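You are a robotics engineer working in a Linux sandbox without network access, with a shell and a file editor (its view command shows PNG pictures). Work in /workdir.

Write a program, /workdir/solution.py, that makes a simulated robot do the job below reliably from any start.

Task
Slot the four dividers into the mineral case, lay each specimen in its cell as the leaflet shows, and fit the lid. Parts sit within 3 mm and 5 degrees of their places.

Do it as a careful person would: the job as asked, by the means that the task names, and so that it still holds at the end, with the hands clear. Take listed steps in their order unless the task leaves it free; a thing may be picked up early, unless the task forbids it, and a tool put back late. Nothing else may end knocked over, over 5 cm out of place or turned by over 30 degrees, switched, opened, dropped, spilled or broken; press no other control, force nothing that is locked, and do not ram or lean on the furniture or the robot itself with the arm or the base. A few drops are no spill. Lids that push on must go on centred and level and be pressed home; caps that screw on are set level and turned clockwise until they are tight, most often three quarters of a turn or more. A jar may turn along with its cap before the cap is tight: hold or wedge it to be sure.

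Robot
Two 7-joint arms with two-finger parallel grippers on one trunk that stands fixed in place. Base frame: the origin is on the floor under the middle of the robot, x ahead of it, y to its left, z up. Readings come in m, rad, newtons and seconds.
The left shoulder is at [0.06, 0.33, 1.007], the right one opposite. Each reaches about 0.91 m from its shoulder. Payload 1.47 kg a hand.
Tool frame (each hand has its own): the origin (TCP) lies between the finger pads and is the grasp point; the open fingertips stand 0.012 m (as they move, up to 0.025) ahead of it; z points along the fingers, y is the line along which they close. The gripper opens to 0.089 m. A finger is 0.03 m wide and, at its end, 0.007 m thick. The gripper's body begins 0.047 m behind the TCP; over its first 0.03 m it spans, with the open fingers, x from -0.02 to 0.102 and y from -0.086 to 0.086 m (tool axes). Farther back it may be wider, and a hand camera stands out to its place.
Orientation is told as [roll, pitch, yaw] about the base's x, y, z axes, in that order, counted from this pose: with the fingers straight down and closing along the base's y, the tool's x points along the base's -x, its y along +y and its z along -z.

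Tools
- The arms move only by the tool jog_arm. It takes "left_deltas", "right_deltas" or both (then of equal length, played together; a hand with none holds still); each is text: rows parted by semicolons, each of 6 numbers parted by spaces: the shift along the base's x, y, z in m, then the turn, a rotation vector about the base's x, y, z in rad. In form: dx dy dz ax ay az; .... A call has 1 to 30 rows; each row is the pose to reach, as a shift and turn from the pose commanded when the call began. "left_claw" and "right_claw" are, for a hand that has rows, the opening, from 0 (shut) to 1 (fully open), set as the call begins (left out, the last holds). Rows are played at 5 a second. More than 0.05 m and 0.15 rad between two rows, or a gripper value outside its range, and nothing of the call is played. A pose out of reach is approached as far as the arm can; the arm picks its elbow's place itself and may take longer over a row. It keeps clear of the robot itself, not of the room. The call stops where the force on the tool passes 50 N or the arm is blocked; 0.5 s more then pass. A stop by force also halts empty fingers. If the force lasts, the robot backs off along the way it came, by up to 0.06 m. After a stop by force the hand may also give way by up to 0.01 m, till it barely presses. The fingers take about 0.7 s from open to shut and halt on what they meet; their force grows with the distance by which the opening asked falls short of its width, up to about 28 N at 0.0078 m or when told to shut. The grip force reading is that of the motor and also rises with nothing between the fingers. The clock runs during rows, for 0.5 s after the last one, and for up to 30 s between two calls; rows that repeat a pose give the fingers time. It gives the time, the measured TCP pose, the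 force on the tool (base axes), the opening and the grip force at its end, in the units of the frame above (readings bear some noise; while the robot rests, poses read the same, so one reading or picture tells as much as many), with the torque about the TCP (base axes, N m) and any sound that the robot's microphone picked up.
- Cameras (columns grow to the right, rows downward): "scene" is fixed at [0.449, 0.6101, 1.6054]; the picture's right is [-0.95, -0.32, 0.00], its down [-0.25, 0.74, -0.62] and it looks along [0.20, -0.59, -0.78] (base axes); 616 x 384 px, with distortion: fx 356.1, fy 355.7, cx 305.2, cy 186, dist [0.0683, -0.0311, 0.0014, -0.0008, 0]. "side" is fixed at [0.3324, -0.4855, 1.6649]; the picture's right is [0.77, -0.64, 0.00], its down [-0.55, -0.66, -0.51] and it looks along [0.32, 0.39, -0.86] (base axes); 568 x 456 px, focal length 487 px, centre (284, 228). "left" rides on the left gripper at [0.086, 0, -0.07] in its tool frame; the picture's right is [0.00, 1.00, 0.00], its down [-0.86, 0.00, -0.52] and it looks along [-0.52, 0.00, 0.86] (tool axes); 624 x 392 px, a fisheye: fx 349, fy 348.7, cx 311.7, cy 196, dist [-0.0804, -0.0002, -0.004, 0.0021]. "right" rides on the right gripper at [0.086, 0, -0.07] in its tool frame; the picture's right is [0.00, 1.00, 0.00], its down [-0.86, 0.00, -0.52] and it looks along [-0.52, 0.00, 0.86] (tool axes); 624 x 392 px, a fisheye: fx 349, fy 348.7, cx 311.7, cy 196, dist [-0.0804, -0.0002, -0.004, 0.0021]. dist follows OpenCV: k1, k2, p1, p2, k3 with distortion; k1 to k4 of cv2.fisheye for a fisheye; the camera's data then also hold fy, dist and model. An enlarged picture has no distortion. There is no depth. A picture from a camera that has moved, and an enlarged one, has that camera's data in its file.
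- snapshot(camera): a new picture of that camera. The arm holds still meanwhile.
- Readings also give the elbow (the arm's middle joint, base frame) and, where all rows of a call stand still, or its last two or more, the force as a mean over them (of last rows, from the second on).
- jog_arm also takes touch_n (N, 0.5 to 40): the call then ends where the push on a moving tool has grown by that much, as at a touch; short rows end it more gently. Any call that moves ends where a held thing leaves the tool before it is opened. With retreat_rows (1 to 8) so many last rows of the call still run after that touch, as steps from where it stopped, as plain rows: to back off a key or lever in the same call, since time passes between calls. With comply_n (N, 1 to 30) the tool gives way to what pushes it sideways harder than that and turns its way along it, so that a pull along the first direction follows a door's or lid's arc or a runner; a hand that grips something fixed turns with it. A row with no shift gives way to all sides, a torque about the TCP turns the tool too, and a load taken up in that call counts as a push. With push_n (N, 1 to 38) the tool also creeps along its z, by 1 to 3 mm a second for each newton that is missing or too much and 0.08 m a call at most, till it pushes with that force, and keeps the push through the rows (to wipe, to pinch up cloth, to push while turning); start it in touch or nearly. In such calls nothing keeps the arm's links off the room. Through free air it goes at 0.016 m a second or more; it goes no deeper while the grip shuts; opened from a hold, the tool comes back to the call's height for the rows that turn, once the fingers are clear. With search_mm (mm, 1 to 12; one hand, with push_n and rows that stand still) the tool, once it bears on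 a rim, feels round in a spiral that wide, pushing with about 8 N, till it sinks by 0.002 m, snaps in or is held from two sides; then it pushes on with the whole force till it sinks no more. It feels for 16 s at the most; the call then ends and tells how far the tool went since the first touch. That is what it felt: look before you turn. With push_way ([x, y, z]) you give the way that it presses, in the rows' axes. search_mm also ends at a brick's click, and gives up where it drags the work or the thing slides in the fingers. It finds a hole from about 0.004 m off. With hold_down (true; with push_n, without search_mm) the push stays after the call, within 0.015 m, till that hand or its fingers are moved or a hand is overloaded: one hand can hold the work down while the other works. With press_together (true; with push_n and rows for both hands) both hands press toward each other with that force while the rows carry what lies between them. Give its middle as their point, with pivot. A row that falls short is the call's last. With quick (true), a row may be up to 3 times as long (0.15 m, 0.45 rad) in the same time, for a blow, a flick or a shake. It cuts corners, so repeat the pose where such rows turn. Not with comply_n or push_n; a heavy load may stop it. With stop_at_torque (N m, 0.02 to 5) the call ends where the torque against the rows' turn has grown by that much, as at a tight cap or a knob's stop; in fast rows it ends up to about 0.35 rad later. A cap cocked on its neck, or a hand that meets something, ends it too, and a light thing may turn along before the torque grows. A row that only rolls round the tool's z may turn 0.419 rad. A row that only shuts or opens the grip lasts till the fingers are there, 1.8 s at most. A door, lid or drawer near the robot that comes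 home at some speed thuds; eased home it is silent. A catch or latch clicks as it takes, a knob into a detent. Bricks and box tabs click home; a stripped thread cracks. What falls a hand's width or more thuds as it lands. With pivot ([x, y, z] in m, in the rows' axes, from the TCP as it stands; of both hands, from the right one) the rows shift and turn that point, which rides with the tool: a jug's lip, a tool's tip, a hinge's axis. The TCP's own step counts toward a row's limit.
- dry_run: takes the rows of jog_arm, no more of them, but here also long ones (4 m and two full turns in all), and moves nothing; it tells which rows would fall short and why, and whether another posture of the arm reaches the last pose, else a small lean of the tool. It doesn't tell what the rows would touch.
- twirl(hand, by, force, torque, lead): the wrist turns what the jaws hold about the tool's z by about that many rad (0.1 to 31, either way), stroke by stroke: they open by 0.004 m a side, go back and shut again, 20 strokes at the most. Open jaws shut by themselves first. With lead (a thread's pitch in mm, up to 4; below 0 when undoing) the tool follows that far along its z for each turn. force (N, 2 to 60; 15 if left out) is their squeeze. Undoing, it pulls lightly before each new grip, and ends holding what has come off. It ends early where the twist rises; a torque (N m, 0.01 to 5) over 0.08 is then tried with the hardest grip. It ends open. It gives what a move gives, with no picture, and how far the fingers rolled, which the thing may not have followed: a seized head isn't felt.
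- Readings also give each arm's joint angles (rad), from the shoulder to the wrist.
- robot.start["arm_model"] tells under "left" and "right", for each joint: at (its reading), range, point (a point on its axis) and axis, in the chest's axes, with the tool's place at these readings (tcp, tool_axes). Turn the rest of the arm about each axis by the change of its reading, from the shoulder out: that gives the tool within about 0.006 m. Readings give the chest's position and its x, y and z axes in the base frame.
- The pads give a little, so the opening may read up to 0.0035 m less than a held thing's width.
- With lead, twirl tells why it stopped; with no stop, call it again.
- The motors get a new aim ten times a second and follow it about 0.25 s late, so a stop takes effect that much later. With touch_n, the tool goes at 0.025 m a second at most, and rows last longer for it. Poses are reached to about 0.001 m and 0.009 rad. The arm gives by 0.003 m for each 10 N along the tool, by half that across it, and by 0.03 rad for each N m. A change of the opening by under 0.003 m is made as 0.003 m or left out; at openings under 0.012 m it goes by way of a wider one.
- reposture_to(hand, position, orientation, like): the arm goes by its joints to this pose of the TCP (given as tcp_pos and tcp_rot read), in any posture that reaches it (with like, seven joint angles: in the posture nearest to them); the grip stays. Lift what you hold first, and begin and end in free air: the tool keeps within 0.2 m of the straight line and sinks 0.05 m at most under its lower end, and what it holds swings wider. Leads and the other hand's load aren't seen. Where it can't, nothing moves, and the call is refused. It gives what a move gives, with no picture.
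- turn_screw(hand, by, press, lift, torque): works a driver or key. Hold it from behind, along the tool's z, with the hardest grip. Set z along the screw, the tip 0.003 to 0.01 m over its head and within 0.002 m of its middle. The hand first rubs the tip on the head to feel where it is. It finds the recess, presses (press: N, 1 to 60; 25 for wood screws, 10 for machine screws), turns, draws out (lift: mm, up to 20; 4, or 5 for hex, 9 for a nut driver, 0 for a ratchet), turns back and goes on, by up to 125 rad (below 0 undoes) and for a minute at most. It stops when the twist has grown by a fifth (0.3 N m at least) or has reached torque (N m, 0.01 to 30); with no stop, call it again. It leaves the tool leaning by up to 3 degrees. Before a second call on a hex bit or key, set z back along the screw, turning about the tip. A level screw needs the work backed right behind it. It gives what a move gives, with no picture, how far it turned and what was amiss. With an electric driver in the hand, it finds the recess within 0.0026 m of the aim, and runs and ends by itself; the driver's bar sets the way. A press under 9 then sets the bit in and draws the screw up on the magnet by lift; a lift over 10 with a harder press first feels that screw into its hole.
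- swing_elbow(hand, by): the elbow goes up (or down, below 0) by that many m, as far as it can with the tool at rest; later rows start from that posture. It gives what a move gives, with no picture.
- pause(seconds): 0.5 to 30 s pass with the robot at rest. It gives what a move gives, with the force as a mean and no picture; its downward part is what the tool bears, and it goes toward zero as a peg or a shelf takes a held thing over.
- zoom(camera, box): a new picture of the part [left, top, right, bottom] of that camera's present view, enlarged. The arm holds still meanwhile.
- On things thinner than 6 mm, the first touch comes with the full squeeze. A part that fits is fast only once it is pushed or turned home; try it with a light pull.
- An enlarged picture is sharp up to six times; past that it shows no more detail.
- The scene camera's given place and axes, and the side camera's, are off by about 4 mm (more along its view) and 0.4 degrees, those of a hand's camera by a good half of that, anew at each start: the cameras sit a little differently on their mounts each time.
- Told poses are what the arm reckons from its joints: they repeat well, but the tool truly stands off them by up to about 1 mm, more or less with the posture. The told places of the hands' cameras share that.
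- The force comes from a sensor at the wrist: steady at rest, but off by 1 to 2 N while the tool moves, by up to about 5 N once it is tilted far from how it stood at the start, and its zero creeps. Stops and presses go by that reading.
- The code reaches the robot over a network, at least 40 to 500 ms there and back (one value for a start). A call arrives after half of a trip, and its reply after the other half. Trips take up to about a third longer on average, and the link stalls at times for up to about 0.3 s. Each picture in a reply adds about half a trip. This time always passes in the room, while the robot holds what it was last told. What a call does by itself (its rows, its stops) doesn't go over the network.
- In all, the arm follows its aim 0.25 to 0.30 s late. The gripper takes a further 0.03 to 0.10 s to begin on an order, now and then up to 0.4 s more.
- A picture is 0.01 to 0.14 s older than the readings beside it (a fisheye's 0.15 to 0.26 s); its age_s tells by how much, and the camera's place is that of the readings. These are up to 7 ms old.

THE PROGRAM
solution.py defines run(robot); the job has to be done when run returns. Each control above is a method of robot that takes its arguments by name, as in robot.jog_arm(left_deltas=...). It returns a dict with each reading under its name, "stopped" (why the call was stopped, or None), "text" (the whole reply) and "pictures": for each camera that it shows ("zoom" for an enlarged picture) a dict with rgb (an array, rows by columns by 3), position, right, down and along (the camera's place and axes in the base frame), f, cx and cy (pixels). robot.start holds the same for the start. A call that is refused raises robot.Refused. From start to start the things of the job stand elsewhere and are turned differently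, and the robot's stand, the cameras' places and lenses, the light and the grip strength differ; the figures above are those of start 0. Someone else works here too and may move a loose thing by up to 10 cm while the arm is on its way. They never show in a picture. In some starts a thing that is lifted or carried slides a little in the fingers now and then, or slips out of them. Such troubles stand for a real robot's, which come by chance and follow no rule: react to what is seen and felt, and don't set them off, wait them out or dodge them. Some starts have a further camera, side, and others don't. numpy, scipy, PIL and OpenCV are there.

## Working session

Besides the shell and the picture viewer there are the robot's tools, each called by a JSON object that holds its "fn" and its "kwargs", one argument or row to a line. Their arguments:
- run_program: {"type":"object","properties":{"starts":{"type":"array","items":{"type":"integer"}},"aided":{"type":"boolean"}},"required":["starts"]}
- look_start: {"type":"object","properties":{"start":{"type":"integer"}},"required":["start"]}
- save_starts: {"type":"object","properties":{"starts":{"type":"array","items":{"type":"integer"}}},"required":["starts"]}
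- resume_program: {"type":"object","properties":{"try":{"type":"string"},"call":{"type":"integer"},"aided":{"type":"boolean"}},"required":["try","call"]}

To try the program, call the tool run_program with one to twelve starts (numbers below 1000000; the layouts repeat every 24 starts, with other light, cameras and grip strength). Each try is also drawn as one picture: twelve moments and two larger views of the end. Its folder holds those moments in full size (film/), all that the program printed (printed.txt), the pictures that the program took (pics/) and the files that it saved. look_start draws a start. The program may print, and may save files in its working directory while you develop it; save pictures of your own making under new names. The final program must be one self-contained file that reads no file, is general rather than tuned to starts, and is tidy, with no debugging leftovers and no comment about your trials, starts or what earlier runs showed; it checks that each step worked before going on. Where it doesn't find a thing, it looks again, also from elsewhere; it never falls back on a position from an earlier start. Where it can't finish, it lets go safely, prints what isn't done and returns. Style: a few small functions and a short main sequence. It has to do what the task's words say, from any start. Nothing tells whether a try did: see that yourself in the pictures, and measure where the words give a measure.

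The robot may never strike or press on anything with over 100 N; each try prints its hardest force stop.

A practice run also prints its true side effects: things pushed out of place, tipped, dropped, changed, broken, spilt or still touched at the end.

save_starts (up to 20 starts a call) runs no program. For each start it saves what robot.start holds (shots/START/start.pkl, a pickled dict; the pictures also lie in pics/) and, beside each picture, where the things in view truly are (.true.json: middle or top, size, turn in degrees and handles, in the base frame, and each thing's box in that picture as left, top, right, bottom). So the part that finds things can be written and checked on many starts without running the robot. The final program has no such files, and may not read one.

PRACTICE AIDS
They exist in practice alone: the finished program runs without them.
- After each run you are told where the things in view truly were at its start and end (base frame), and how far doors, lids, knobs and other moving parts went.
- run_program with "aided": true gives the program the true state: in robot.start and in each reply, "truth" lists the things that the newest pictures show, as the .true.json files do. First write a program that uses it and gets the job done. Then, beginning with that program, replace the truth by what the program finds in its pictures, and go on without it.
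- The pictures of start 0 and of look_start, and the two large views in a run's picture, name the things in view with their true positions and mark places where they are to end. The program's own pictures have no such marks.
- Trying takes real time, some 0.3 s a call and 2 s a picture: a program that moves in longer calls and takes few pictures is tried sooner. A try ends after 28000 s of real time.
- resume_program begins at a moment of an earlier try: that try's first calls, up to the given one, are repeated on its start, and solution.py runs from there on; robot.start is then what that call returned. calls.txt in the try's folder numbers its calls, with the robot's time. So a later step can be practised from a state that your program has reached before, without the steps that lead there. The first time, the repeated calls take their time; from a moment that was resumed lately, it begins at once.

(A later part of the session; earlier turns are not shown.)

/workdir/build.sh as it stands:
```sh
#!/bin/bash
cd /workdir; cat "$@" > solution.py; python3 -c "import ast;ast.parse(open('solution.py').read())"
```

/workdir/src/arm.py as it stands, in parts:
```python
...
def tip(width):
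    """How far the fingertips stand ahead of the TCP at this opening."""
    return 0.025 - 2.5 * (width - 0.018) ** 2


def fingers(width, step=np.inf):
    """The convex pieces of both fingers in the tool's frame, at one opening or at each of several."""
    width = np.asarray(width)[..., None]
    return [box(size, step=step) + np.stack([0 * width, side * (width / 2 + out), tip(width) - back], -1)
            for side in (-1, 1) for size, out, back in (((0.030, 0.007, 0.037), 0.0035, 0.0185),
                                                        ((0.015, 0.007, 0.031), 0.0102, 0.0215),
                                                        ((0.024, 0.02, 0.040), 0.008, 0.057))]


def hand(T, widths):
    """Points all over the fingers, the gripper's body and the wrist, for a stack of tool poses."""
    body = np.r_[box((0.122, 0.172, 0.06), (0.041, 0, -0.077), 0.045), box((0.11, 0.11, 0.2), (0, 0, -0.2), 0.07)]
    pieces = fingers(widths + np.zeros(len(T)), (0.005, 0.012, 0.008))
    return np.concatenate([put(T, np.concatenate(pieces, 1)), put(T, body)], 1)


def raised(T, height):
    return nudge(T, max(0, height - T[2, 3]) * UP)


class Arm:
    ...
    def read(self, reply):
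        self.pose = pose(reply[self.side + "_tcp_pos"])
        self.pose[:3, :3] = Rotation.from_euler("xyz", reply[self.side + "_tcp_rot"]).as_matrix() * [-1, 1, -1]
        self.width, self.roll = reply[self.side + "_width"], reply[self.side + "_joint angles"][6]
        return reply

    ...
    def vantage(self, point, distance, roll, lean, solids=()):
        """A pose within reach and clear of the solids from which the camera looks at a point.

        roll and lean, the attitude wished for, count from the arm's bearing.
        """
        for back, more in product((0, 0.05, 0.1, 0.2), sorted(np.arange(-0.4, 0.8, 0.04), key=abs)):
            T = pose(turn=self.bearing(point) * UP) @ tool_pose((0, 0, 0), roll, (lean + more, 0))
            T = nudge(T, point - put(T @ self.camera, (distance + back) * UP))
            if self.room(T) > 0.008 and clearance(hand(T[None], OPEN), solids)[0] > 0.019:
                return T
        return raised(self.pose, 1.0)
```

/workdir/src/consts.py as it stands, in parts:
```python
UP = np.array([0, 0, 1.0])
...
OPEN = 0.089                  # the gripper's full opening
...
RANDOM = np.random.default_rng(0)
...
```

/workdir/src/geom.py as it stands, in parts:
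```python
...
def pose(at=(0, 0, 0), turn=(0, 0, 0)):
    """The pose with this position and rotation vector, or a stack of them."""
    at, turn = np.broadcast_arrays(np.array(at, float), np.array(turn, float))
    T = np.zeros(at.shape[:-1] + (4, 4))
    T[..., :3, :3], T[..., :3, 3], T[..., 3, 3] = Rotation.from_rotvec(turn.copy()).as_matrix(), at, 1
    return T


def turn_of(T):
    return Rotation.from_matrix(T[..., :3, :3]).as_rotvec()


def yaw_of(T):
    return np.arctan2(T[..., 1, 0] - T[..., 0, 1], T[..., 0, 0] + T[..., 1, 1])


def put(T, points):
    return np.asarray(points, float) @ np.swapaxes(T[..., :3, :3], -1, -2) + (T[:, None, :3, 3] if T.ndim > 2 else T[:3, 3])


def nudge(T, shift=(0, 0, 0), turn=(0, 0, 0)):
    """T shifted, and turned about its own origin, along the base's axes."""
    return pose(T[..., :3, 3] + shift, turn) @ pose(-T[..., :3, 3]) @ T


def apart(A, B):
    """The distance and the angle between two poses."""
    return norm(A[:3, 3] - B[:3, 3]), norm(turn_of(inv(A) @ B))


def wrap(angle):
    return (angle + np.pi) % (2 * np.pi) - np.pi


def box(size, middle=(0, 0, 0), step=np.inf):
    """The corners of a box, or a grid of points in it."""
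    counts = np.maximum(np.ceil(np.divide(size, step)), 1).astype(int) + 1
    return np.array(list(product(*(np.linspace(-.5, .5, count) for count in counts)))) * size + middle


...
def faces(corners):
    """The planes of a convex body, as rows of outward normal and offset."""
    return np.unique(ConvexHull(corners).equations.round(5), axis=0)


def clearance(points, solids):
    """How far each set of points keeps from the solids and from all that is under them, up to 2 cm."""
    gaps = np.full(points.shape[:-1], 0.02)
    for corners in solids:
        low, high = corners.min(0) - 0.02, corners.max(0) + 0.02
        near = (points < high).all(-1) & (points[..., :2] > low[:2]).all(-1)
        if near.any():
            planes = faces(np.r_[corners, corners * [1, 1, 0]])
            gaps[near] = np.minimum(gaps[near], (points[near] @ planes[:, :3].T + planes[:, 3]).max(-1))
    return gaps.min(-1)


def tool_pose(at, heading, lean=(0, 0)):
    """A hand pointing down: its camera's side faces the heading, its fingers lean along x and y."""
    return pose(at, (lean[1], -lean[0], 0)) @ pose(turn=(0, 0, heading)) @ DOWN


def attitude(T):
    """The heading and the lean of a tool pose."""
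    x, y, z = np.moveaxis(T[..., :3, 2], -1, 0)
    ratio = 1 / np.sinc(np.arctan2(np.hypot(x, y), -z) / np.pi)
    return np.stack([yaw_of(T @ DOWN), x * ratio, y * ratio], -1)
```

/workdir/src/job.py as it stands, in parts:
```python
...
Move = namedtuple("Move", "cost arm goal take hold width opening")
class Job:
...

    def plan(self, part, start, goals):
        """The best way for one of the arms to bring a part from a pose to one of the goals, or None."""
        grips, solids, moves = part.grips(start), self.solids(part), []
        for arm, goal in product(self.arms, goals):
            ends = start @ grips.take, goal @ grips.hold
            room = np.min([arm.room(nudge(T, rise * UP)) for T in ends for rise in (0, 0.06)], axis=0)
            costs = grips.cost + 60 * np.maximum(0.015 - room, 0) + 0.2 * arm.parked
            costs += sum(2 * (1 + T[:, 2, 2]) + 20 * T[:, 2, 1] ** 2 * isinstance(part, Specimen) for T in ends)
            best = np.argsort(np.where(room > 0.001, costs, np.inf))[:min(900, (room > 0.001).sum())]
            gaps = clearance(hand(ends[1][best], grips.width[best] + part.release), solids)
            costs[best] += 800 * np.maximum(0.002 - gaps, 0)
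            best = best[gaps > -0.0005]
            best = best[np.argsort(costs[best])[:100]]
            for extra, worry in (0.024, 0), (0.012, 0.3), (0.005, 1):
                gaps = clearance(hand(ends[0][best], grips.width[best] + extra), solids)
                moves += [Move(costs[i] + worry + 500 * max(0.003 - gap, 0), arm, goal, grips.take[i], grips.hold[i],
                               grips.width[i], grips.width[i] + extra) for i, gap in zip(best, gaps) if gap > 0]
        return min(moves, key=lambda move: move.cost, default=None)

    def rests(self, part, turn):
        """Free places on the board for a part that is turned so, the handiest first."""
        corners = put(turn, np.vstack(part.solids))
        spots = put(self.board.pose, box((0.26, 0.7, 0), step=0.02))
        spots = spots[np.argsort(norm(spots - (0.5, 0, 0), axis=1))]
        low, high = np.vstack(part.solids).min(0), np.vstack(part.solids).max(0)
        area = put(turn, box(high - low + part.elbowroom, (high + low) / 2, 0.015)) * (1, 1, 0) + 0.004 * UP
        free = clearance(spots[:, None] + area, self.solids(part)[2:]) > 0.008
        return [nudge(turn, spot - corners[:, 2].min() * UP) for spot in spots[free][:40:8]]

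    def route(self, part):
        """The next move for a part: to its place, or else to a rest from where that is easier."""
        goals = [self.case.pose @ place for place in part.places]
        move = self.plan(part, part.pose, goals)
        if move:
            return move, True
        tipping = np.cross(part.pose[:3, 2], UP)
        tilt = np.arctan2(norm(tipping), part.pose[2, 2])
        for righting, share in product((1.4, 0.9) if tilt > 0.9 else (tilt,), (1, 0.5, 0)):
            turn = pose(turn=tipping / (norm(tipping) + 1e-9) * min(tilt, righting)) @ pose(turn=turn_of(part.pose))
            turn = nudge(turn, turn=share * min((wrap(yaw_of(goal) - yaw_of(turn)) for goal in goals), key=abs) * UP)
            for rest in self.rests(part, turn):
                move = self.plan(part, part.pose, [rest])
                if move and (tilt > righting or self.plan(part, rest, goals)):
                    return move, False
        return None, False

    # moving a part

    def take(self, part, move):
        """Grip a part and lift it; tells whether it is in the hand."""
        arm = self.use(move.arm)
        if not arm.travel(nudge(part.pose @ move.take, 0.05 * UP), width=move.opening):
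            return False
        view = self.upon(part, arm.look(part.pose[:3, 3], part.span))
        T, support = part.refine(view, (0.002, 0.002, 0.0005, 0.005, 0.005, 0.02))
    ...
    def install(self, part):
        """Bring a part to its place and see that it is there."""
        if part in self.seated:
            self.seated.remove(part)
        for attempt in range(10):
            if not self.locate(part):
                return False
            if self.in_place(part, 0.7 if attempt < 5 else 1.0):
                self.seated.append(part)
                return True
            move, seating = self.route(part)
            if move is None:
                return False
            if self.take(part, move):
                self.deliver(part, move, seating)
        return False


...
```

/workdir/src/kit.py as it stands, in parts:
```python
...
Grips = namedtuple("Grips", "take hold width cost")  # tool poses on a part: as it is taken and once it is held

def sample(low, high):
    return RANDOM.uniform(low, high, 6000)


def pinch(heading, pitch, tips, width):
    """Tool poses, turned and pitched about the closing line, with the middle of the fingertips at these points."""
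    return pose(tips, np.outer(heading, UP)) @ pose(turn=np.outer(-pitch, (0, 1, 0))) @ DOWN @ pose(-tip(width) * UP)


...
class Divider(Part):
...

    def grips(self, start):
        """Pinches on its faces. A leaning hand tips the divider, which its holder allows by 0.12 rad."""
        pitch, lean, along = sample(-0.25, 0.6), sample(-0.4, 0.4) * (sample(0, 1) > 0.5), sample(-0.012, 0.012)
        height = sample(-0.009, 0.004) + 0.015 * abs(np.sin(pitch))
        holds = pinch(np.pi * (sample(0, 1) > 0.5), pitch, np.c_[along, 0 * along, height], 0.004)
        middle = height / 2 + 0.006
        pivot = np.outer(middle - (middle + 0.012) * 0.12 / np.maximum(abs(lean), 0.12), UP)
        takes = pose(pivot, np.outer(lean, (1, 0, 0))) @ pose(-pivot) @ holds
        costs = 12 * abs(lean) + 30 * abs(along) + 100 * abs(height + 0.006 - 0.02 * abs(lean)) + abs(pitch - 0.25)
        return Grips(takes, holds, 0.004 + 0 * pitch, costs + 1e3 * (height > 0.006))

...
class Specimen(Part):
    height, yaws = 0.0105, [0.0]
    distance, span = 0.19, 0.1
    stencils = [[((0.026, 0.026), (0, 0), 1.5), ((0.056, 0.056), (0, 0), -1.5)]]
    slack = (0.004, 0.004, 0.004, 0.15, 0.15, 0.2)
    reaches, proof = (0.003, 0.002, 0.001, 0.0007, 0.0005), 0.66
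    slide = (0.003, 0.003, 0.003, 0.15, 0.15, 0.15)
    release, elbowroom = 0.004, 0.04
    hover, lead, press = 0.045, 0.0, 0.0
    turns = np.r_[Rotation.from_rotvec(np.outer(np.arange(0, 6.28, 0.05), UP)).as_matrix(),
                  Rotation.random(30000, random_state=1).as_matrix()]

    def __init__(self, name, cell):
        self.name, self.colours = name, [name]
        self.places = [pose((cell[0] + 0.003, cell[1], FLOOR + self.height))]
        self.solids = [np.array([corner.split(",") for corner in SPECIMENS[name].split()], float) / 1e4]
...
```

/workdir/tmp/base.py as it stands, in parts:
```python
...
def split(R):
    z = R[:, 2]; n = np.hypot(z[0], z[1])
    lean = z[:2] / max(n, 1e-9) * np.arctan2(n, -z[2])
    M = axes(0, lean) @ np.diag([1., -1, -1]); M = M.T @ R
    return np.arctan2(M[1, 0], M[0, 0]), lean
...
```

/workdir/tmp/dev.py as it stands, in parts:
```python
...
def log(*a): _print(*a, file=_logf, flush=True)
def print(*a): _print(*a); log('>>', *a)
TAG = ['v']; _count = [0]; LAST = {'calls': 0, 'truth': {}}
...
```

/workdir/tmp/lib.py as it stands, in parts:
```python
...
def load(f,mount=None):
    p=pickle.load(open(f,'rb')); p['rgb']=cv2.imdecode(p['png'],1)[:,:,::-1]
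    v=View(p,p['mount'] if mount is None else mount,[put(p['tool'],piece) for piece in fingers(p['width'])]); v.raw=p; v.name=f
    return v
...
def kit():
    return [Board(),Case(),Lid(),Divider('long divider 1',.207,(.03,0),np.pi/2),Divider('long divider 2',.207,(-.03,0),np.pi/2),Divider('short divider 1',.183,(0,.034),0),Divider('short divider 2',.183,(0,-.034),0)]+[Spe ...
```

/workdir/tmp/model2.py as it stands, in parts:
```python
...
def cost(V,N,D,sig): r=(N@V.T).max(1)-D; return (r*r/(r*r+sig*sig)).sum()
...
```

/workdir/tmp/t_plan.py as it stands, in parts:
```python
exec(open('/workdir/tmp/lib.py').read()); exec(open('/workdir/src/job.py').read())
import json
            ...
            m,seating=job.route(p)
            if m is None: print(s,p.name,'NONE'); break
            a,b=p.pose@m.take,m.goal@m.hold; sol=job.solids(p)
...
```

```bash
cd /workdir; python3 - <<'EOF'
s=open('src/geom.py').read()
a=s.index('def clearance'); b=s.index('def tool_pose')
s=s[:a]+'''def clearance(points, solids):
    """How far each set of points keeps from the solids and from all that is under them, up to 1 cm."""
    flat = np.float32(points.reshape(-1, 3).T)
    gaps, least, most = np.full(flat.shape[1], 0.01), flat.min(1, initial=9), flat.max(1, initial=-9)
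    for corners in solids:
        low, high = np.float32(corners.min(0) - (0.01, 0.01, 9)), np.float32(corners.max(0) + 0.01)
        if (low < most).all() and (least < high).all():
            near = np.flatnonzero(((flat > low[:, None]) & (flat < high[:, None])).all(0))
            planes = faces(np.r_[corners, corners * [1, 1, 0]])
            gaps[near] = np.minimum(gaps[near], (planes[:, :3] @ flat[:, near] + planes[:, 3:]).max(0))
    return gaps.reshape(points.shape[:-1]).min(-1)


def search(cost, size, count=2500):
    """The point of a unit cube, of so many dimensions, with about the least cost."""
    tries = RANDOM.random((count, size))
    for _ in range(7):
        best = tries[np.argsort(cost(tries))[:20]]
        steps = RANDOM.normal(size=(240, size)) * 10 ** RANDOM.uniform(-2.7, -0.7, (240, size))
        tries = np.r_[best, np.clip(np.repeat(best, 12, 0) + steps, 0, 1)]
    return best[:1]


def between(shares, *ranges):
    """The columns of shares from 0 to 1, each stretched to its range."""
    return [low + (high - low) * share for share, (low, high) in zip(shares.T, ranges)]


'''+s[b:]
open('src/geom.py','w').write(s)

s=open('src/kit.py').read()
s=s.replace('''def sample(low, high):
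    return RANDOM.uniform(low, high, 6000)


''','')
a=s.index('    def grips(self, start):\n        """Pinches on its faces'); b=s.index('        middle = height / 2')
s=s[:a]+'''    def grips(self, start, shares):
        """Pinches on its faces. A leaning hand tips the divider, which its holder allows by 0.12 rad."""
        side, pitch, lean, along, height = between(shares, (0, 1), (-0.25, 0.6), (-0.4, 0.4), (-0.012, 0.012), (-0.009, 0.004))
        height += 0.015 * abs(np.sin(pitch))
        holds = pinch(np.pi * side.round(), pitch, np.c_[along, 0 * along, height], 0.004)
'''+s[b:]
s=s.replace('''    def grips(self, start):
        """Pinches on its knob."""
        heading, pitch = sample(-np.pi, np.pi), sample(-0.2, 0.6)
''','''    def grips(self, start, shares):
        """Pinches on its knob."""
        heading, pitch = between(shares, (-np.pi, np.pi), (-0.2, 0.6))
''')
a=s.index('    def grips(self, start):\n        """Grips from all')
s=s[:a]+'''    def grips(self, start, shares):
        """Grips from all sides, best where the corners that the pads meet lie opposite each other."""
        heading, pitch, roll, aside, beyond = between(shares, (-3.3, 3.3), (-0.6, 1.05), (-0.45, 0.45), (-0.009, 0.009), (0.001, 0.012))
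        turns = pose(turn=turn_of(inv(start))) @ pinch(heading, pitch, (0, 0, 0), 0) @ pose(turn=np.outer(roll, (1, 0, 0)))
        corners = self.solids[0] @ turns[:, :3, :3]
        across = corners[..., 1]
        weights = [np.exp(side * across / 0.0005)[..., None] for side in (-1, 1)]
        near, far = [(weight * corners).sum(1) / weight.sum(1) for weight in weights]
        width, turns[:, :3, 3] = np.ptp(across, axis=1), 0
        holds = turns @ pose(np.c_[(near + far)[:, 0] / 2 + aside, across.max(1) - width / 2,
                                   np.maximum(near, far)[:, 2] + beyond - tip(width)])
        lowest = put(holds, np.concatenate(fingers(width), 1))[..., 2].min(1) + self.height
        costs = (norm((far - near)[:, ::2], axis=1) / 0.008) ** 2 + 40 * abs(aside) + 200 * np.maximum(0.005 - beyond, 0)
        return Grips(holds, holds, width, costs + 800 * np.maximum(0.002 - lowest, 0) * (start[2, 2] > 0.7))
'''
s=s.replace("release, elbowroom = 0.004, 0.04","release, elbowroom = 0.002, 0.04")
open('src/kit.py','w').write(s)

s=open('src/arm.py').read()
s=s.replace("pieces = fingers(widths + np.zeros(len(T)), (0.005, 0.012, 0.008))","pieces = fingers(widths + np.zeros(len(T)), (0.01, 1, 0.004))")
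s=s.replace("clearance(hand(T[None], OPEN), solids)[0] > 0.019","clearance(hand(nudge(T[None], -0.01 * UP), OPEN), solids)[0] > 0.009")
open('src/arm.py','w').write(s)

s=open('src/job.py').read()
a=s.index('    def plan('); b=s.index('    def rests(')
s=s[:a]+'''    def judge(self, part, start, goal, arm, shares):
        """The moves from one pose of a part to another that these shares stand for, with their costs."""
        grips, solids = part.grips(start, shares), self.solids(part)
        ends, spare = (start @ grips.take, goal @ grips.hold), 0.003 + 0.021 * shares[:, -1]
        room = np.min([arm.room(nudge(T, rise * UP)) for T in ends for rise in (0, 0.06)], axis=0)
        costs = grips.cost + 60 * np.maximum(0.015 - room, 0) + 0.005 / spare + 0.2 * arm.parked
        costs += sum(2 * (1 + T[:, 2, 2]) + 5 * T[:, 2, 1] ** 2 for T in ends) + (room < 0.002) * 1e3 * (1 - room)
        able = costs < 1e3
        for T, extra in zip(ends, (spare[able], part.release)):
            gaps = clearance(hand(T[able], grips.width[able] + extra), solids)
            costs[able] += 0.3 * (np.maximum(0.003 - gaps, 0) / 0.001) ** 2 + 100 * (gaps < -0.0015)
        return Move(costs, arm, goal, grips.take, grips.hold, grips.width, grips.width + spare)

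    def plan(self, part, start, goals):
        """The best way for one of the arms to bring a part from a pose to one of the goals."""
        moves = []
        for arm, goal in product(self.arms, goals):
            best = search(lambda shares: self.judge(part, start, goal, arm, shares).cost, 6)
            cost, _, _, *grip = self.judge(part, start, goal, arm, best)
            moves.append(Move(cost[0], arm, goal, *(value[0] for value in grip)))
        return min(moves, key=lambda move: move.cost)

'''+s[b:]
a=s.index('    def route('); b=s.index('    # moving a part')
s=s[:a]+'''    def route(self, part):
        """The next move for a part, and whether it is to its place or to a rest from where that is easier."""
        goals = [self.case.pose @ place for place in part.places]
        direct = self.plan(part, part.pose, goals)
        if direct.cost < 4:
            return direct, True
        tipping = np.cross(part.pose[:3, 2], UP)
        tilt = np.arctan2(norm(tipping), part.pose[2, 2])
        for righting, share in product((1.4, 0.9) if tilt > 0.9 else (tilt,), (1, 0.5, 0)):
            turn = pose(turn=tipping / (norm(tipping) + 1e-9) * min(tilt, righting)) @ pose(turn=turn_of(part.pose))
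            turn = nudge(turn, turn=share * min((wrap(yaw_of(goal) - yaw_of(turn)) for goal in goals), key=abs) * UP)
            for rest in self.rests(part, turn):
                move = self.plan(part, part.pose, [rest])
                if move.cost < min(direct.cost - 1, 20):
                    if tilt > righting or self.plan(part, rest, goals).cost < direct.cost - 1.5:
                        return move, False
                    if direct.cost < 8:
                        return direct, True
        return direct, True

'''+s[b:]
s=s.replace("            if move is None:\n","            if move.cost > 100:\n")
open('src/job.py','w').write(s)
EOF
sed -i 's/if m is None: print/if m.cost>100: print/' tmp/t_plan.py; time OMP_NUM_THREADS=1 python3 tmp/t_plan.py 0 16
```

```text
0 far long  l seat c0.4 [1.57 0.   0.2 ] [-1.57 -0.   -0.2 ] w4+24 gap 3.0 2.8 room 48 20 tipz 6 2s
0 near long l seat c0.4 [ 1.57 -0.    0.18] [-1.57 -0.   -0.18] w4+24 gap 3.2 3.0 room 55 66 tipz 6 3s
0 left shor r seat c0.8 [1.57 0.03 0.23] [-0.    0.23 -0.  ] w4+24 gap 3.0 3.3 room 18 54 tipz 7 2s
0 right sho r seat c2.8 [1.58 0.17 0.14] [-0.    0.14 -0.  ] w4+24 gap 3.5 6.9 room 15 62 tipz 10 2s
0 quartz    r seat c2.9 [2.38 0.04 0.11] [ 0.67  0.11 -0.06] w31+22 gap 4.3 0.7 room 41 15 tipz 6 1s
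0 malachite r seat c5.3 [-0.4   0.23 -0.09] [0.67 0.19 0.16] w35+22 gap 3.4 -0.7 room 27 30 tipz 12 4s
0 jasper    r REST [ 0.55 -0.16] c0.3 [-1.22  0.01 -0.  ] [ 2.34 -0.01 -0.  ] w34+24 gap 8.4 5.3 room 45 49 tipz -3 4s
0 jasper    l seat c2.3 [-2.56  0.08 -0.06] [-2.56  0.08 -0.06] w33+16 gap 4.2 1.2 room 49 24 tipz 6 5s
0 amethyst  r seat c4.2 [ 1.49  0.04 -0.  ] [-0.78 -0.03 -0.03] w35+18 gap 5.9 -0.0 room 68 37 tipz 5 5s
0 sulphur   r seat c2.3 [-1.98  0.03  0.06] [-1.58 -0.    0.07] w31+24 gap 5.1 0.9 room 54 25 tipz 3 2s
0 sodalite  r REST [ 0.55 -0.16] c0.3 [-2.66  0.15  0.08] [ 2.24  0.11 -0.13] w32+24 gap 8.7 5.4 room 20 39 tipz -1 4s
0 sodalite  r seat c2.5 [-0.59  0.09  0.1 ] [-0.59  0.09  0.1 ] w34+12 gap 3.9 1.0 room 30 19 tipz 7 6s
0 calcite   r seat c2.5 [-1.87 -0.02  0.05] [-1.57 -0.03  0.05] w32+17 gap 7.0 0.4 room 61 70 tipz 7 2s
0 obsidian  r seat c3.6 [-1.54 -0.09  0.  ] [-1.57 -0.09  0.01] w29+15 gap 4.3 0.1 room 46 48 tipz 6 2s
0 rhodonite r REST [ 0.55 -0.16] c1.6 [-2.12 -0.25 -0.33] [ 1.3   0.16 -0.04] w33+23 gap 3.0 2.9 room 64 28 tipz -2 5s
0 rhodonite l seat c3.3 [-1.51 -0.01  0.01] [-1.51 -0.01  0.01] w31+19 gap 4.1 0.4 room 20 68 tipz 2 8s
0 lid       l seat c0.2 [-2.13 -0.   -0.01] [-0.46  0.01 -0.  ] w20+24 gap 10.0 10.0 room 30 24 tipz 41 1s
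16 far long  r seat c0.8 [ 1.57 -0.    0.24] [1.57 0.   0.24] w4+24 gap 3.1 2.9 room 57 15 tipz 7 1s
16 near long r seat c0.4 [1.57 0.   0.21] [1.57 0.   0.21] w4+24 gap 3.1 2.9 room 19 69 tipz 7 2s
16 left shor r seat c3.4 [-1.59  0.19 -0.2 ] [0.  0.2 0. ] w4+24 gap 2.8 6.6 room 9 55 tipz 10 1s
16 right sho r seat c5.8 [-1.6   0.33 -0.19] [0.   0.19 0.  ] w4+23 gap 2.9 9.4 room 3 54 tipz 13 8s
16 quartz    r REST [ 0.76 -0.32] c2.3 [-0.12 -0.08  0.17] [-1.39  0.16 -0.8 ] w31+18 gap 3.0 2.3 room 62 22 tipz 5 4s
16 quartz    r seat c3.2 [-2.53  0.1  -0.04] [-2.53  0.1  -0.04] w31+18 gap 4.6 1.1 room 18 4 tipz 6 5s
16 malachite r seat c4.6 [1.04 0.22 0.05] [ 0.57  0.22 -0.06] w35+23 gap 6.7 -0.2 room 22 20 tipz 12 3s
16 jasper    r seat c5.4 [-0.58  0.25 -0.03] [-0.5   0.25 -0.01] w34+21 gap 3.0 -0.1 room 44 8 tipz 9 3s
16 amethyst  r seat c3.4 [ 0.79  0.1  -0.01] [ 0.53  0.09 -0.03] w35+15 gap 5.4 0.2 room 45 66 tipz 7 1s
16 sulphur   r seat c2.2 [ 2.23  0.03 -0.02] [-1.57 -0.01  0.04] w31+21 gap 4.5 0.9 room 48 27 tipz 3 1s
16 sodalite  r REST [0.6 0.1] c1.3 [2.08 0.27 0.06] [ 2.3   0.27 -0.31] w32+23 gap 2.7 4.1 room 23 20 tipz 2 3s
16 sodalite  r seat c2.3 [-0.6   0.01  0.12] [-0.6   0.01  0.12] w34+24 gap 6.6 1.2 room 46 21 tipz 8 5s
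16 calcite   r seat c2.4 [ 0.65  0.01 -0.06] [-1.57 -0.05  0.03] w32+18 gap 7.2 0.4 room 22 76 tipz 8 1s
16 obsidian  r seat c3.5 [ 0.16 -0.09  0.02] [ 1.57 -0.03 -0.08] w29+24 gap 4.7 -0.1 room 52 69 tipz 4 1s
16 rhodonite r seat c3.4 [-1.07 -0.    0.04] [-0.82 -0.01  0.04] w34+13 gap 3.3 0.4 room 56 62 tipz 3 1s
16 lid       l seat c1.2 [-0.36  0.46 -0.17] [-0.63  0.4  -0.29] w20+24 gap 10.0 10.0 room 24 18 tipz 48 0s
real	1m20.568s
user	1m20.060s
sys	0m0.399s
```

```bash
cd /workdir; python3 - <<'EOF'
s=open('src/arm.py').read()
a=s.index('def fingers'); b=s.index('def raised')
s=s[:a]+'''def skin(size):
    """Points on a box's broad sides, and close together round its far end."""
    end = [box((*size[:2], 0), (0, 0, size[2] / 2), step) for step in ((0.0012, 1, 1), (1, 0.0012, 1))]
    return np.unique(np.vstack([box(size, step=(0.01, 1, 0.004)), *end]), axis=0)


def fingers(width, shape=box):
    """The convex pieces of both fingers in the tool's frame, at one opening or at each of several."""
    width = np.asarray(width)[..., None]
    return [shape(size) + np.stack([0 * width, side * (width / 2 + out), tip(width) - back], -1)
            for side in (-1, 1) for size, out, back in (((0.030, 0.007, 0.037), 0.0035, 0.0185),
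                                                        ((0.015, 0.007, 0.031), 0.0102, 0.0215),
                                                        ((0.024, 0.02, 0.020), 0.008, 0.047))]


def hand(T, widths):
    """Points all over the fingers, the gripper's body and the wrist, for a stack of tool poses."""
    body = np.r_[box((0.122, 0.172, 0.06), (0.041, 0, -0.077), 0.045), box((0.11, 0.11, 0.2), (0, 0, -0.2), 0.07)]
    return np.concatenate([put(T, np.concatenate(fingers(widths + np.zeros(len(T)), skin), 1)), put(T, body)], 1)


'''+s[b:]
s=s.replace("((0.024, 0.02, 0.020), 0.008, 0.047)","((0.024, 0.02, 0.040), 0.008, 0.057)")
open('src/arm.py','w').write(s)
s=open('src/job.py').read()
s=s.replace("100 * (gaps < -0.0015)","100 * (gaps < -0.0013)")
open('src/job.py','w').write(s)
EOF
time OMP_NUM_THREADS=1 python3 tmp/t_plan.py 0 > tmp/a.txt & OMP_NUM_THREADS=1 python3 tmp/t_plan.py 16 > tmp/b.txt; wait; cat tmp/a.txt tmp/b.txt | grep -v "long\|shor\|lid"
```

```text
0 right sho r seat c2.8 [1.58 0.17 0.14] [-0.    0.14 -0.  ] w4+24 gap 3.5 6.9 room 15 62 tipz 10 2s
0 quartz    r seat c2.9 [2.38 0.04 0.11] [ 0.67  0.11 -0.06] w31+22 gap 4.3 0.7 room 41 15 tipz 6 1s
0 malachite r seat c5.1 [-0.42  0.18 -0.1 ] [0.65 0.17 0.1 ] w35+21 gap 3.0 -0.7 room 36 19 tipz 12 7s
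0 jasper    r REST [ 0.55 -0.16] c0.3 [-1.22  0.01 -0.  ] [ 2.34 -0.01 -0.  ] w34+24 gap 8.4 5.3 room 45 49 tipz -3 6s
0 jasper    l seat c2.9 [ 0.52  0.07 -0.  ] [ 0.52  0.07 -0.  ] w33+7 gap 3.6 0.8 room 34 13 tipz 5 8s
0 amethyst  r seat c4.0 [-1.54 -0.01 -0.02] [ 2.47 -0.01  0.01] w36+23 gap 8.2 -0.1 room 65 48 tipz 7 8s
0 sulphur   r seat c3.6 [-0.93  0.03  0.  ] [-0.53  0.03  0.02] w35+18 gap 7.3 0.0 room 56 27 tipz 6 4s
0 sodalite  r REST [ 0.55 -0.16] c0.3 [-2.66  0.15  0.08] [ 2.24  0.11 -0.13] w32+24 gap 8.7 5.4 room 20 39 tipz -1 6s
0 sodalite  l seat c2.4 [-0.61  0.06  0.03] [-0.61  0.06  0.03] w34+15 gap 4.7 0.9 room 27 65 tipz 5 9s
0 calcite   r seat c2.7 [ 0.52 -0.02  0.  ] [ 0.81 -0.02 -0.  ] w31+21 gap 5.7 0.3 room 60 70 tipz 4 4s
0 obsidian  r seat c3.4 [ 0.61 -0.03  0.01] [ 0.58 -0.03  0.01] w34+24 gap 6.4 0.8 room 66 67 tipz 4 3s
0 rhodonite r REST [ 0.55 -0.16] c1.6 [-2.11 -0.27 -0.29] [ 1.32  0.19 -0.07] w33+24 gap 4.9 2.7 room 67 26 tipz -1 8s
0 rhodonite l seat c4.8 [ 0.62  0.01 -0.04] [ 0.62  0.01 -0.04] w35+24 gap 6.1 0.9 room 31 63 tipz 4 21s
16 right sho r seat c5.8 [-1.59  0.34 -0.14] [0.   0.14 0.  ] w4+24 gap 3.6 10.0 room 3 61 tipz 13 12s
16 quartz    r REST [ 0.76 -0.32] c2.5 [-0.13 -0.06  0.15] [-1.41  0.15 -0.83] w31+20 gap 4.8 2.3 room 71 16 tipz 5 6s
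16 quartz    r seat c3.1 [0.51 0.12 0.01] [0.51 0.12 0.01] w32+18 gap 3.4 0.7 room 47 14 tipz 4 8s
16 malachite r seat c4.3 [1.12 0.15 0.11] [0.65 0.19 0.03] w35+17 gap 6.8 -0.4 room 32 20 tipz 10 5s
16 jasper    r seat c5.5 [0.32 0.26 0.12] [0.41 0.25 0.14] w33+24 gap 1.8 -0.4 room 52 18 tipz 10 4s
16 amethyst  r seat c3.1 [ 0.82 -0.01 -0.03] [ 0.56 -0.02 -0.02] w35+15 gap 8.5 0.2 room 61 37 tipz 7 2s
16 sulphur   r seat c3.8 [-2.49 -0.02 -0.02] [-0.01  0.02  0.  ] w34+20 gap 5.9 -0.2 room 30 32 tipz 4 2s
16 sodalite  r REST [0.6 0.1] c1.3 [2.06 0.25 0.08] [ 2.27  0.24 -0.29] w32+18 gap 2.9 4.3 room 16 18 tipz 1 5s
16 sodalite  r seat c2.4 [-0.61  0.06  0.12] [-0.61  0.06  0.12] w34+16 gap 3.7 1.0 room 56 33 tipz 6 8s
16 calcite   r seat c3.3 [ 1.71  0.04 -0.06] [-0.51 -0.07 -0.  ] w35+14 gap 6.8 0.1 room 29 79 tipz 7 2s
16 obsidian  r seat c2.9 [-0.84 -0.02 -0.01] [ 0.58  0.01 -0.02] w35+22 gap 5.4 0.8 room 74 71 tipz 3 2s
16 rhodonite r seat c3.7 [-0.93  0.04  0.15] [-0.69 -0.    0.16] w35+19 gap 3.3 0.2 room 53 67 tipz 7 2s
real	1m18.788s
user	1m17.788s
sys	0m0.571s
```

```bash
cd /workdir; cat > tmp/dev2.py <<'EOF'

# ---- development scaffolding 2
def _fmt(T): return '%s yaw %.1f tilt %.1f' % ((T[:3, 3] * 1e3).round(1), np.degrees(yaw_of(T)), np.degrees(np.arccos(min(1, T[2, 2]))))
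def _true(part):
    t = LAST['truth']; t = t.get('things', []) if isinstance(t, dict) else t
    key = 'mineral' if part.name == 'case' else part.name.split(' ', 1)[-1]
    c = [x for x in t if key in x['name']]
    if not c or part.pose is None: return ''
    x = min(c, key=lambda x: norm(np.array(x['centre']) - part.pose[:3, 3]))
    return 'TRUE %s yaw %s tilt %s' % (x['centre'], x['yaw'] + 90, x.get('tilt'))
def _wrap(cls, name, after, tag=None):
    f = getattr(cls, name)
    def g(self, *a, **k):
        old = TAG[0]
        if tag: TAG[0] = tag + ('_' + a[0].name.replace(' ', '')[:8] if a and hasattr(a[0], 'name') else '')
        t0 = _time.process_time(); out = f(self, *a, **k); TAG[0] = old
        s = after(self, out, *a, **k)
        if s: log(s, '(%.0fs)' % (_time.process_time() - t0))
        return out
    setattr(cls, name, g)
def _off(job, part):
    D = min((inv(job.case.pose @ p) @ part.pose for p in part.places), key=lambda D: norm(turn_of(D)))
    return 'off %s mm %s deg' % ((D[:3, 3] * 1e3).round(1), np.degrees(turn_of(D)).round(1))
def _dump(job):
    state = {t.name: t.pose for t in job.things + [job.board]}
    state.update(mounts=[a.mount for a in job.arms], holders=job.holders, seated=[t.name for t in job.seated])
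    pickle.dump(state, open('state_%04d.pk' % LAST['calls'], 'wb'))
_wrap(Part, 'measure', lambda s, o, v: '  fit %s %s support %.2f' % (s.name, _fmt(o[0]), o[1]))
_wrap(Part, 'refine', lambda s, o, v, k: '  refine %s %s support %.2f d %s %s' % (s.name, _fmt(o[0]), o[1], ((o[0] - s.pose)[:3, 3] * 1e3).round(1), np.degrees(turn_of(o[0] @ inv(s.pose))).round(1)))
_wrap(Job, 'survey', lambda s, o: 'SURVEY ' + '; '.join('%s %s' % (t.name, None if t.pose is None else t.pose[:2, 3].round(3)) for t in s.things), 'survey')
_wrap(Job, 'calibrate', lambda s, o, a: 'CALIB %s %s %s %s case %s' % (a.side, o, (a.mount[:3, 3] * 1e3).round(1), (turn_of(a.mount) * 1e3).round(1), _fmt(s.case.pose)), 'calib')
_wrap(Job, 'measure', lambda s, o, p: 'MEASURE %s %s %s %s %s' % (p.name, o, _fmt(p.pose), _true(p), _off(s, p) if hasattr(p, 'places') and apart(p.pose, s.case.pose)[0] < .12 else ''), 'meas')
_wrap(Job, 'route', lambda s, o, p: 'ROUTE %s %s %s cost %.1f w %.1f+%.1f take %s hold %s' % (p.name, o[0].arm.side, 'seat' if o[1] else 'REST %s' % o[0].goal[:2, 3].round(3), o[0].cost, o[0].width * 1e3, (o[0].opening - o[0].width) * 1e3, attitude(p.pose @ o[0].take).round(2), attitude(o[0].goal @ o[0].hold).round(2)))
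_wrap(Job, 'take', lambda s, o, p, m: 'TAKE %s %s width %.1f (%.1f)' % (p.name, o, m.arm.width * 1e3, m.width * 1e3), 'take')
_wrap(Job, 'sight', lambda s, o, p, a, h: 'SIGHT %s %s %s' % (p.name, _fmt(p.pose), _true(p)), 'sight')
_wrap(Job, 'deliver', lambda s, o, p, m, k: 'DELIVER %s %s' % (p.name, _off(s, p)))
_wrap(Job, 'install', lambda s, o, p: (_dump(s), 'INSTALL %s %s call %d t %.0f' % (p.name, o, LAST['calls'], LAST['reply']['time_s']))[1])
EOF
cat > dev.sh <<'EOF'
#!/bin/bash
cd /workdir; ./build.sh src/{head,consts,stones,geom,view,kit,arm}.py tmp/dev.py src/job.py tmp/dev2.py "$@"
EOF
chmod +x dev.sh; ./dev.sh; python3 -c "
import json;d=json.load(open('shots/0/pics/000_scene.true.json'));print(d.keys());print(d['things'][0])" || ls shots/0/pics
```

```text
dict_keys(['time_s', 'things'])
{'name': 'mineral case', 'centre': [0.674, 0.005, 0.767], 'size': [0.222, 0.199, 0.039], 'yaw': -90.0, 'tilt': 0, 'foot_top_z': [0.748, 0.787], 'box': [247, 150, 336, 232]}
```

{"fn": "run_program", "kwargs": {
  "starts": [0,3],
  "aided": true
}}

```text
start 0: the program ran to its end; ended at 5646 s after 2722 calls; force stops 0; side effects: minerals jasper on the floor; picture: runs/014_start0/film.png
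truly, at the start (base frame, m): mineral case middle [0.674, 0.005, 0.767], turned -90.0 degrees; long divider middle [0.55, 0.27, 0.76], turned -90.0 degrees; short divider middle [0.77, -0.26, 0.76], turned -90.0 degrees; long divider middle [0.59, 0.27, 0.76], turned -90.0 degrees; short divider middle [0.81, -0.26, 0.76], turned -90.0 degrees; jasper specimen middle [0.562, -0.232, 0.759], turned 66.0 degrees; malachite specimen middle [0.667, -0.403, 0.751], turned -151.0 degrees; quartz specimen middle [0.708, -0.272, 0.759], turned 8.0 degrees; sodalite specimen middle [0.785, -0.384, 0.759], turned -11.0 degrees; sulphur specimen middle [0.632, -0.185, 0.759], turned -113.0 degrees; amethyst specimen middle [0.712, -0.344, 0.759], turned 40.0 degrees; rhodonite specimen middle [0.593, -0.393, 0.756], turned 76.0 degrees; obsidian specimen middle [0.699, -0.211, 0.759], turned -88.0 degrees; calcite specimen middle [0.632, -0.26, 0.759], turned -107.0 degrees; glazed case lid middle [0.748, 0.315, 0.764], turned 174.0 degrees; blue craft board middle [0.685, 0.005, 0.748], turned -90.0 degrees
truly, at the end (base frame, m): mineral case middle [0.664, -0.055, 0.767], turned -104.0 degrees; long divider middle [0.708, 0.123, 0.773], turned 79.0 degrees; short divider middle [0.666, -0.038, 0.758], turned -137.0 degrees; long divider middle [0.636, 0.043, 0.791], turned -79.0 degrees; short divider middle [0.685, 0.117, 0.779], turned -109.0 degrees; jasper specimen middle [0.374, 0.072, 0.01], turned 178.0 degrees; malachite specimen middle [0.747, -0.004, 0.767], turned -85.0 degrees; quartz specimen middle [0.725, -0.037, 0.766], turned -139.0 degrees; sodalite specimen middle [0.598, -0.219, 0.757], turned 150.0 degrees; sulphur specimen middle [0.626, -0.194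, 0.759], turned -110.0 degrees; amethyst specimen middle [0.68, -0.063, 0.767], turned -91.0 degrees; rhodonite specimen middle [0.61, 0.076, 0.8], turned -92.0 degrees; obsidian specimen middle [0.695, -0.215, 0.759], turned -88.0 degrees; calcite specimen middle [0.63, -0.26, 0.759], turned -107.0 degrees; glazed case lid middle [0.673, 0.015, 0.812], turned 91.0 degrees
Not done: far long divider
Not done: near long divider
Not done: left short divider
Not done: right short divider
Not done: quartz
Not done: malachite
Not done: jasper
Not done: amethyst
Not done: sulphur
Not done: sodalite
Not done: calcite
Not done: obsidian
Not done: rhodonite
Not done: lid

start 3: the program crashed; ended at 3591 s after 1657 calls; force stops 1, the hardest at 52 N; side effects: minerals sodalite is still touched; minerals short1 is still touched; picture: runs/014_start3/film.png
truly, at the start (base frame, m): mineral case middle [0.675, -0.095, 0.767], turned -90.0 degrees; long divider middle [0.55, 0.17, 0.76], turned -90.0 degrees; short divider middle [0.77, -0.36, 0.76], turned -90.0 degrees; long divider middle [0.59, 0.17, 0.76], turned -90.0 degrees; short divider middle [0.81, -0.36, 0.76], turned -90.0 degrees; jasper specimen middle [0.632, -0.433, 0.759], turned -85.0 degrees; malachite specimen middle [0.564, -0.285, 0.759], turned -63.0 degrees; quartz specimen middle [0.724, -0.497, 0.754], turned -176.0 degrees; sodalite specimen middle [0.7, -0.376, 0.759], turned -31.0 degrees; sulphur specimen middle [0.593, -0.494, 0.755], turned -61.0 degrees; amethyst specimen middle [0.563, -0.432, 0.759], turned -102.0 degrees; rhodonite specimen middle [0.563, -0.36, 0.759], turned -104.0 degrees; obsidian specimen middle [0.643, -0.289, 0.759], turned -102.0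 degrees; calcite specimen middle [0.632, -0.36, 0.759], turned -107.0 degrees; glazed case lid middle [0.73, 0.175, 0.764], turned -90.0 degrees; blue craft board middle [0.685, -0.095, 0.748], turned -90.0 degrees
truly, at the end (base frame, m): mineral case middle [0.681, -0.094, 0.767], turned -90.0 degrees; long divider middle [0.635, -0.064, 0.776], turned -89.0 degrees; short divider middle [0.682, -0.126, 0.784], turned 2.0 degrees; long divider middle [0.707, -0.08, 0.774], turned -89.0 degrees; short divider middle [0.682, -0.07, 0.782], turned -1.0 degrees; jasper specimen middle [0.746, -0.026, 0.767], turned -90.0 degrees; malachite specimen middle [0.634, -0.262, 0.759], turned -66.0 degrees; quartz specimen middle [0.746, -0.168, 0.767], turned -89.0 degrees; sodalite specimen middle [0.677, -0.015, 0.828], turned -17.0 degrees; sulphur specimen middle [0.556, 0.157, 0.759], turned -90.0 degrees; amethyst specimen middle [0.667, -0.158, 0.77], turned -87.0 degrees; rhodonite specimen middle [0.56, -0.36, 0.759], turned -104.0 degrees; obsidian specimen middle [0.645, -0.296, 0.759], turned -113.0 degrees; calcite specimen middle [0.629, -0.36, 0.759], turned -107.0 degrees; glazed case lid middle [0.729, 0.175, 0.764], turned -90.0 degrees; blue craft board middle [0.683, -0.095, 0.748], turned -90.0 degrees
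Not done: far long divider
Not done: near long divider
Not done: left short divider
Not done: right short divider
Not done: malachite
Not done: amethyst
Not done: sulphur
Traceback (most recent call last):
  File "solution.py", line 1018, in run
    if not job.install(part):
           ~~~~~~~~~~~^^^^^^
  File "solution.py", line 1037, in g
    t0 = _time.process_time(); out = f(self, *a, **k); TAG[0] = old
                                     ~^^^^^^^^^^^^^^^
  File "solution.py", line 1010, in install
    self.deliver(part, move, seating)
    ~~~~~~~~~~~~^^^^^^^^^^^^^^^^^^^^^
  File "solution.py", line 1037, in g
    t0 = _time.process_time(); out = f(self, *a, **k); TAG[0] = old
                                     ~^^^^^^^^^^^^^^^
  File "solution.py", line 979, in deliver
    left = arm.lower(nudge(end, -0.003 * UP), 2.0) - 0.003
           ~~~~~~~~~^^^^^^^^^^^^^^^^^^^^^^^^^^^^^^
  File "solution.py", line 651, in lower
    self.jog(nudge(goal, np.outer(heights, UP)), touch_n=force)
    ~~~~~~~~^^^^^^^^^^^^^^^^^^^^^^^^^^^^^^^^^^^^^^^^^^^^^^^^^^^
  File "solution.py", line 720, in _j
    out = _jog(self, poses, width, **how); r = self.reply; T = poses[-1]
  File "solution.py", line 623, in jog
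    stopped = self.read(self.robot.jog_arm(**how))["stopped"]
                        ~~~~~~~~~~~~~~~~~~^^^^^^^
Refused: row 1 steps farther than a row can; nothing moved
```

```bash
cd /workdir; grep -v "^   c" runs/014_start0/log.txt | cut -c1-260 | head -60
```

```text
  fit board [685.3   7.3 748.2] yaw -0.1 tilt 0.0 support 0.47 (0s)
SURVEY case [0.676 0.008]; lid [0.748 0.318]; far long divider [0.548 0.272]; near long divider [0.59  0.272]; left short divider [ 0.812 -0.26 ]; right short divider [ 0.772 -0.262]; quartz [ 0.708 -0.272]; malachite [ 0.668 -0.402]; jasper [ 0.566 -0.234]; a
  fit case [676.2   6.7 745.7] yaw -0.1 tilt 0.2 support 0.91 (0s)
  fit case [675.7   6.3 746.1] yaw -0.0 tilt 0.2 support 0.98 (0s)
  fit case [674.6   6.3 746.6] yaw -0.0 tilt 0.0 support 0.89 (0s)
  fit case [674.3   4.1 746.3] yaw -0.1 tilt 0.2 support 0.98 (0s)
  fit case [675.6   3.8 746.3] yaw -0.1 tilt 0.1 support 1.00 (0s)
CALIB right True [ 0.9  0.8 -1.8] [1.3 1.9 0.1] case [675.5   5.1 748. ] yaw -0.0 tilt 0.0 (1s)
  fit case [674.8   7.6 748.6] yaw -0.1 tilt 0.1 support 0.90 (0s)
  fit case [676.3   7.5 748.8] yaw -0.1 tilt 0.3 support 0.99 (0s)
  fit case [677.4   7.5 748.6] yaw -0.1 tilt 0.2 support 0.90 (0s)
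  fit case [677.7   5.  748.6] yaw -0.1 tilt 0.0 support 0.89 (0s)
  fit case [676.2   4.  749. ] yaw -0.0 tilt 0.1 support 0.99 (0s)
CALIB left True [ 1.3 -0.2  0.8] [-0.5  2.2 -0.7] case [676.    5.9 748. ] yaw -0.0 tilt 0.0 (1s)
  fit far long divider [550.2 270.6 760. ] yaw -90.0 tilt 0.1 support 0.91 (0s)
MEASURE far long divider True [550.2 270.6 760. ] yaw -90.0 tilt 0.1 TRUE [0.55, 0.27, 0.76] yaw 0.0 tilt 0  (1s)
ROUTE far long divider left seat cost 0.4 w 4.0+23.7 take [1.57 0.   0.21] hold [-1.57 -0.   -0.21] (3s)
  refine far long divider [550.5 270.2 759.9] yaw -90.0 tilt 0.0 support 1.00 d [ 0.3 -0.3 -0. ] [0. 0. 0.] (0s)
TAKE far long divider True width 3.9 (4.0) (0s)
  refine far long divider [706.3   4.4 814.2] yaw 89.7 tilt 0.9 support 0.79 d [ 0.  -1.1 -0.1] [-0.7  0.  -0.1] (0s)
  refine case [676.4   6.8 748. ] yaw -0.0 tilt 0.0 support 0.03 d [0.5 0.9 0. ] [ 0.  0. -0.] (0s)
SIGHT far long divider [706.3   4.4 814.2] yaw 89.7 tilt 0.9 TRUE [0.705, 0.004, 0.815] yaw 180.0 tilt 0 (0s)
  refine far long divider [705.4   5.2 813.2] yaw 90.2 tilt 0.5 support 0.79 d [ 0.  -0.5  0.4] [-0. -0. -0.] (0s)
  refine case [676.2   5.  748. ] yaw -0.0 tilt 0.0 support 0.05 d [ 0.2 -0.9 -0. ] [ 0. -0. -0.] (0s)
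SIGHT far long divider [705.4   5.2 813.2] yaw 90.2 tilt 0.5 TRUE [0.705, 0.005, 0.814] yaw 180.0 tilt 0 (0s)
  refine far long divider [705.5   5.1 813.3] yaw 90.2 tilt 0.1 support 0.72 d [-0.  -0.6  0.1] [0.1 0.  0. ] (0s)
  refine case [676.1   4.9 748. ] yaw 0.0 tilt 0.0 support 0.03 d [ 0.1 -1.  -0. ] [-0. -0.  0.] (0s)
SIGHT far long divider [705.5   5.1 813.3] yaw 90.2 tilt 0.1 TRUE [0.705, 0.005, 0.814] yaw 180.0 tilt 1 (0s)
  refine far long divider [705.7   5.9 813.6] yaw 89.8 tilt 0.2 support 0.77 d [ 0.  -0.6  0.4] [-0.1  0.  -0. ] (0s)
  refine case [676.4   6.1 748. ] yaw 0.0 tilt 0.0 support 0.04 d [ 0.5  0.2 -0. ] [-0. -0.  0.] (0s)
SIGHT far long divider [705.7   5.9 813.6] yaw 89.8 tilt 0.2 TRUE [0.705, 0.007, 0.814] yaw 180.0 tilt 1 (0s)
  refine far long divider [705.1   5.4 813.7] yaw 90.2 tilt 0.2 support 0.72 d [ 0.  -0.5  0.1] [0.1 0.  0. ] (0s)
  refine case [676.4   5.7 748. ] yaw -0.0 tilt 0.0 support 0.03 d [ 0.4 -0.1 -0. ] [-0. -0. -0.] (0s)
SIGHT far long divider [705.1   5.4 813.7] yaw 90.2 tilt 0.2 TRUE [0.704, 0.007, 0.814] yaw 180.0 tilt 1 (0s)
  refine far long divider [705.5   4.9 813.9] yaw 90.2 tilt 0.3 support 0.79 d [-0.  -0.6  0.1] [ 0.2 -0.  -0. ] (0s)
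  refine case [676.3   5.8 748. ] yaw 0.0 tilt 0.0 support 0.03 d [ 0.3 -0.1  0. ] [-0.  0.  0.] (0s)
SIGHT far long divider [705.5   4.9 813.9] yaw 90.2 tilt 0.3 TRUE [0.705, 0.007, 0.814] yaw 180.0 tilt 0 (0s)
  refine far long divider [705.6   5.5 813.8] yaw 89.7 tilt 0.3 support 0.79 d [-0.  -0.7  0.5] [-0.1 -0.  -0. ] (0s)
  refine case [676.2   5.5 748. ] yaw 0.1 tilt 0.0 support 0.03 d [ 0.3 -0.3  0. ] [-0.   0.   0.1] (0s)
SIGHT far long divider [705.6   5.5 813.8] yaw 89.7 tilt 0.3 TRUE [0.705, 0.008, 0.814] yaw 180.0 tilt 0 (0s)
  refine far long divider [705.4   4.9 814. ] yaw 89.7 tilt 0.5 support 0.71 d [ 0.  -0.6  0.7] [-0.2  0.   0. ] (0s)
  refine case [675.4   5.9 748. ] yaw -0.0 tilt 0.0 support 0.01 d [-0.6 -0.   0. ] [-0.  0. -0.] (0s)
SIGHT far long divider [705.4   4.9 814. ] yaw 89.7 tilt 0.5 TRUE [0.705, 0.009, 0.813] yaw 180.0 tilt 0 (0s)
DELIVER far long divider off [-0.1 -0.  31.5] mm [ 0.  -0.1 -0.1] deg (1s)
  refine case [676.6   4.6 748. ] yaw 0.0 tilt 0.0 support 0.02 d [ 0.6 -1.3  0. ] [-0.  0.  0.] (0s)
  fit far long divider [703.2   4.6 807. ] yaw 156.5 tilt 166.1 support 0.43 (0s)
MEASURE far long divider False [706.    5.8 800. ] yaw 89.9 tilt 0.1 TRUE [0.703, 0.008, 0.795] yaw 182.0 tilt 16 off [-0.1 -0.  31.5] mm [ 0.  -0.1 -0.1] deg (1s)
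  fit far long divider [ 641.2 -225.   749.3] yaw -85.0 tilt 47.5 support 0.13 (0s)
MEASURE far long divider False [ 632. -224.  760.] yaw -84.0 tilt 0.0 TRUE [0.703, 0.008, 0.795] yaw 182.0 tilt 16  (1s)
  fit far long divider [ 653.  -163.6  790.1] yaw -13.2 tilt 107.3 support 0.49 (0s)
MEASURE far long divider False [ 650. -154.  760.] yaw -12.0 tilt 0.0 TRUE [0.703, 0.008, 0.795] yaw 182.0 tilt 16  (1s)
  fit far long divider [ 610.4 -165.2  751.9] yaw -74.1 tilt 126.2 support 0.21 (0s)
MEASURE far long divider False [ 614. -164.  760.] yaw -72.0 tilt 0.0 TRUE [0.703, 0.008, 0.795] yaw 182.0 tilt 16  (1s)
  fit far long divider [ 651.7 -163.4  790.4] yaw -13.1 tilt 107.0 support 0.54 (1s)
MEASURE far long divider False [ 646. -152.  760.] yaw -15.0 tilt 0.0 TRUE [0.703, 0.008, 0.795] yaw 182.0 tilt 16  (1s)
  fit far long divider [ 626.9 -225.1  761.4] yaw -89.7 tilt 81.7 support 0.14 (0s)
MEASURE far long divider False [ 632. -226.  760.] yaw -90.0 tilt 0.0 TRUE [0.703, 0.008, 0.795] yaw 182.0 tilt 16  (1s)
  fit far long divider [ 618.7 -159.3  789.3] yaw -88.4 tilt 17.1 support 0.22 (0s)
MEASURE far long divider False [ 622. -158.  760.] yaw -90.0 tilt 0.0 TRUE [0.703, 0.008, 0.795] yaw 182.0 tilt 16  (1s)
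INSTALL far long divider False call 170 t 408 (32s)
```

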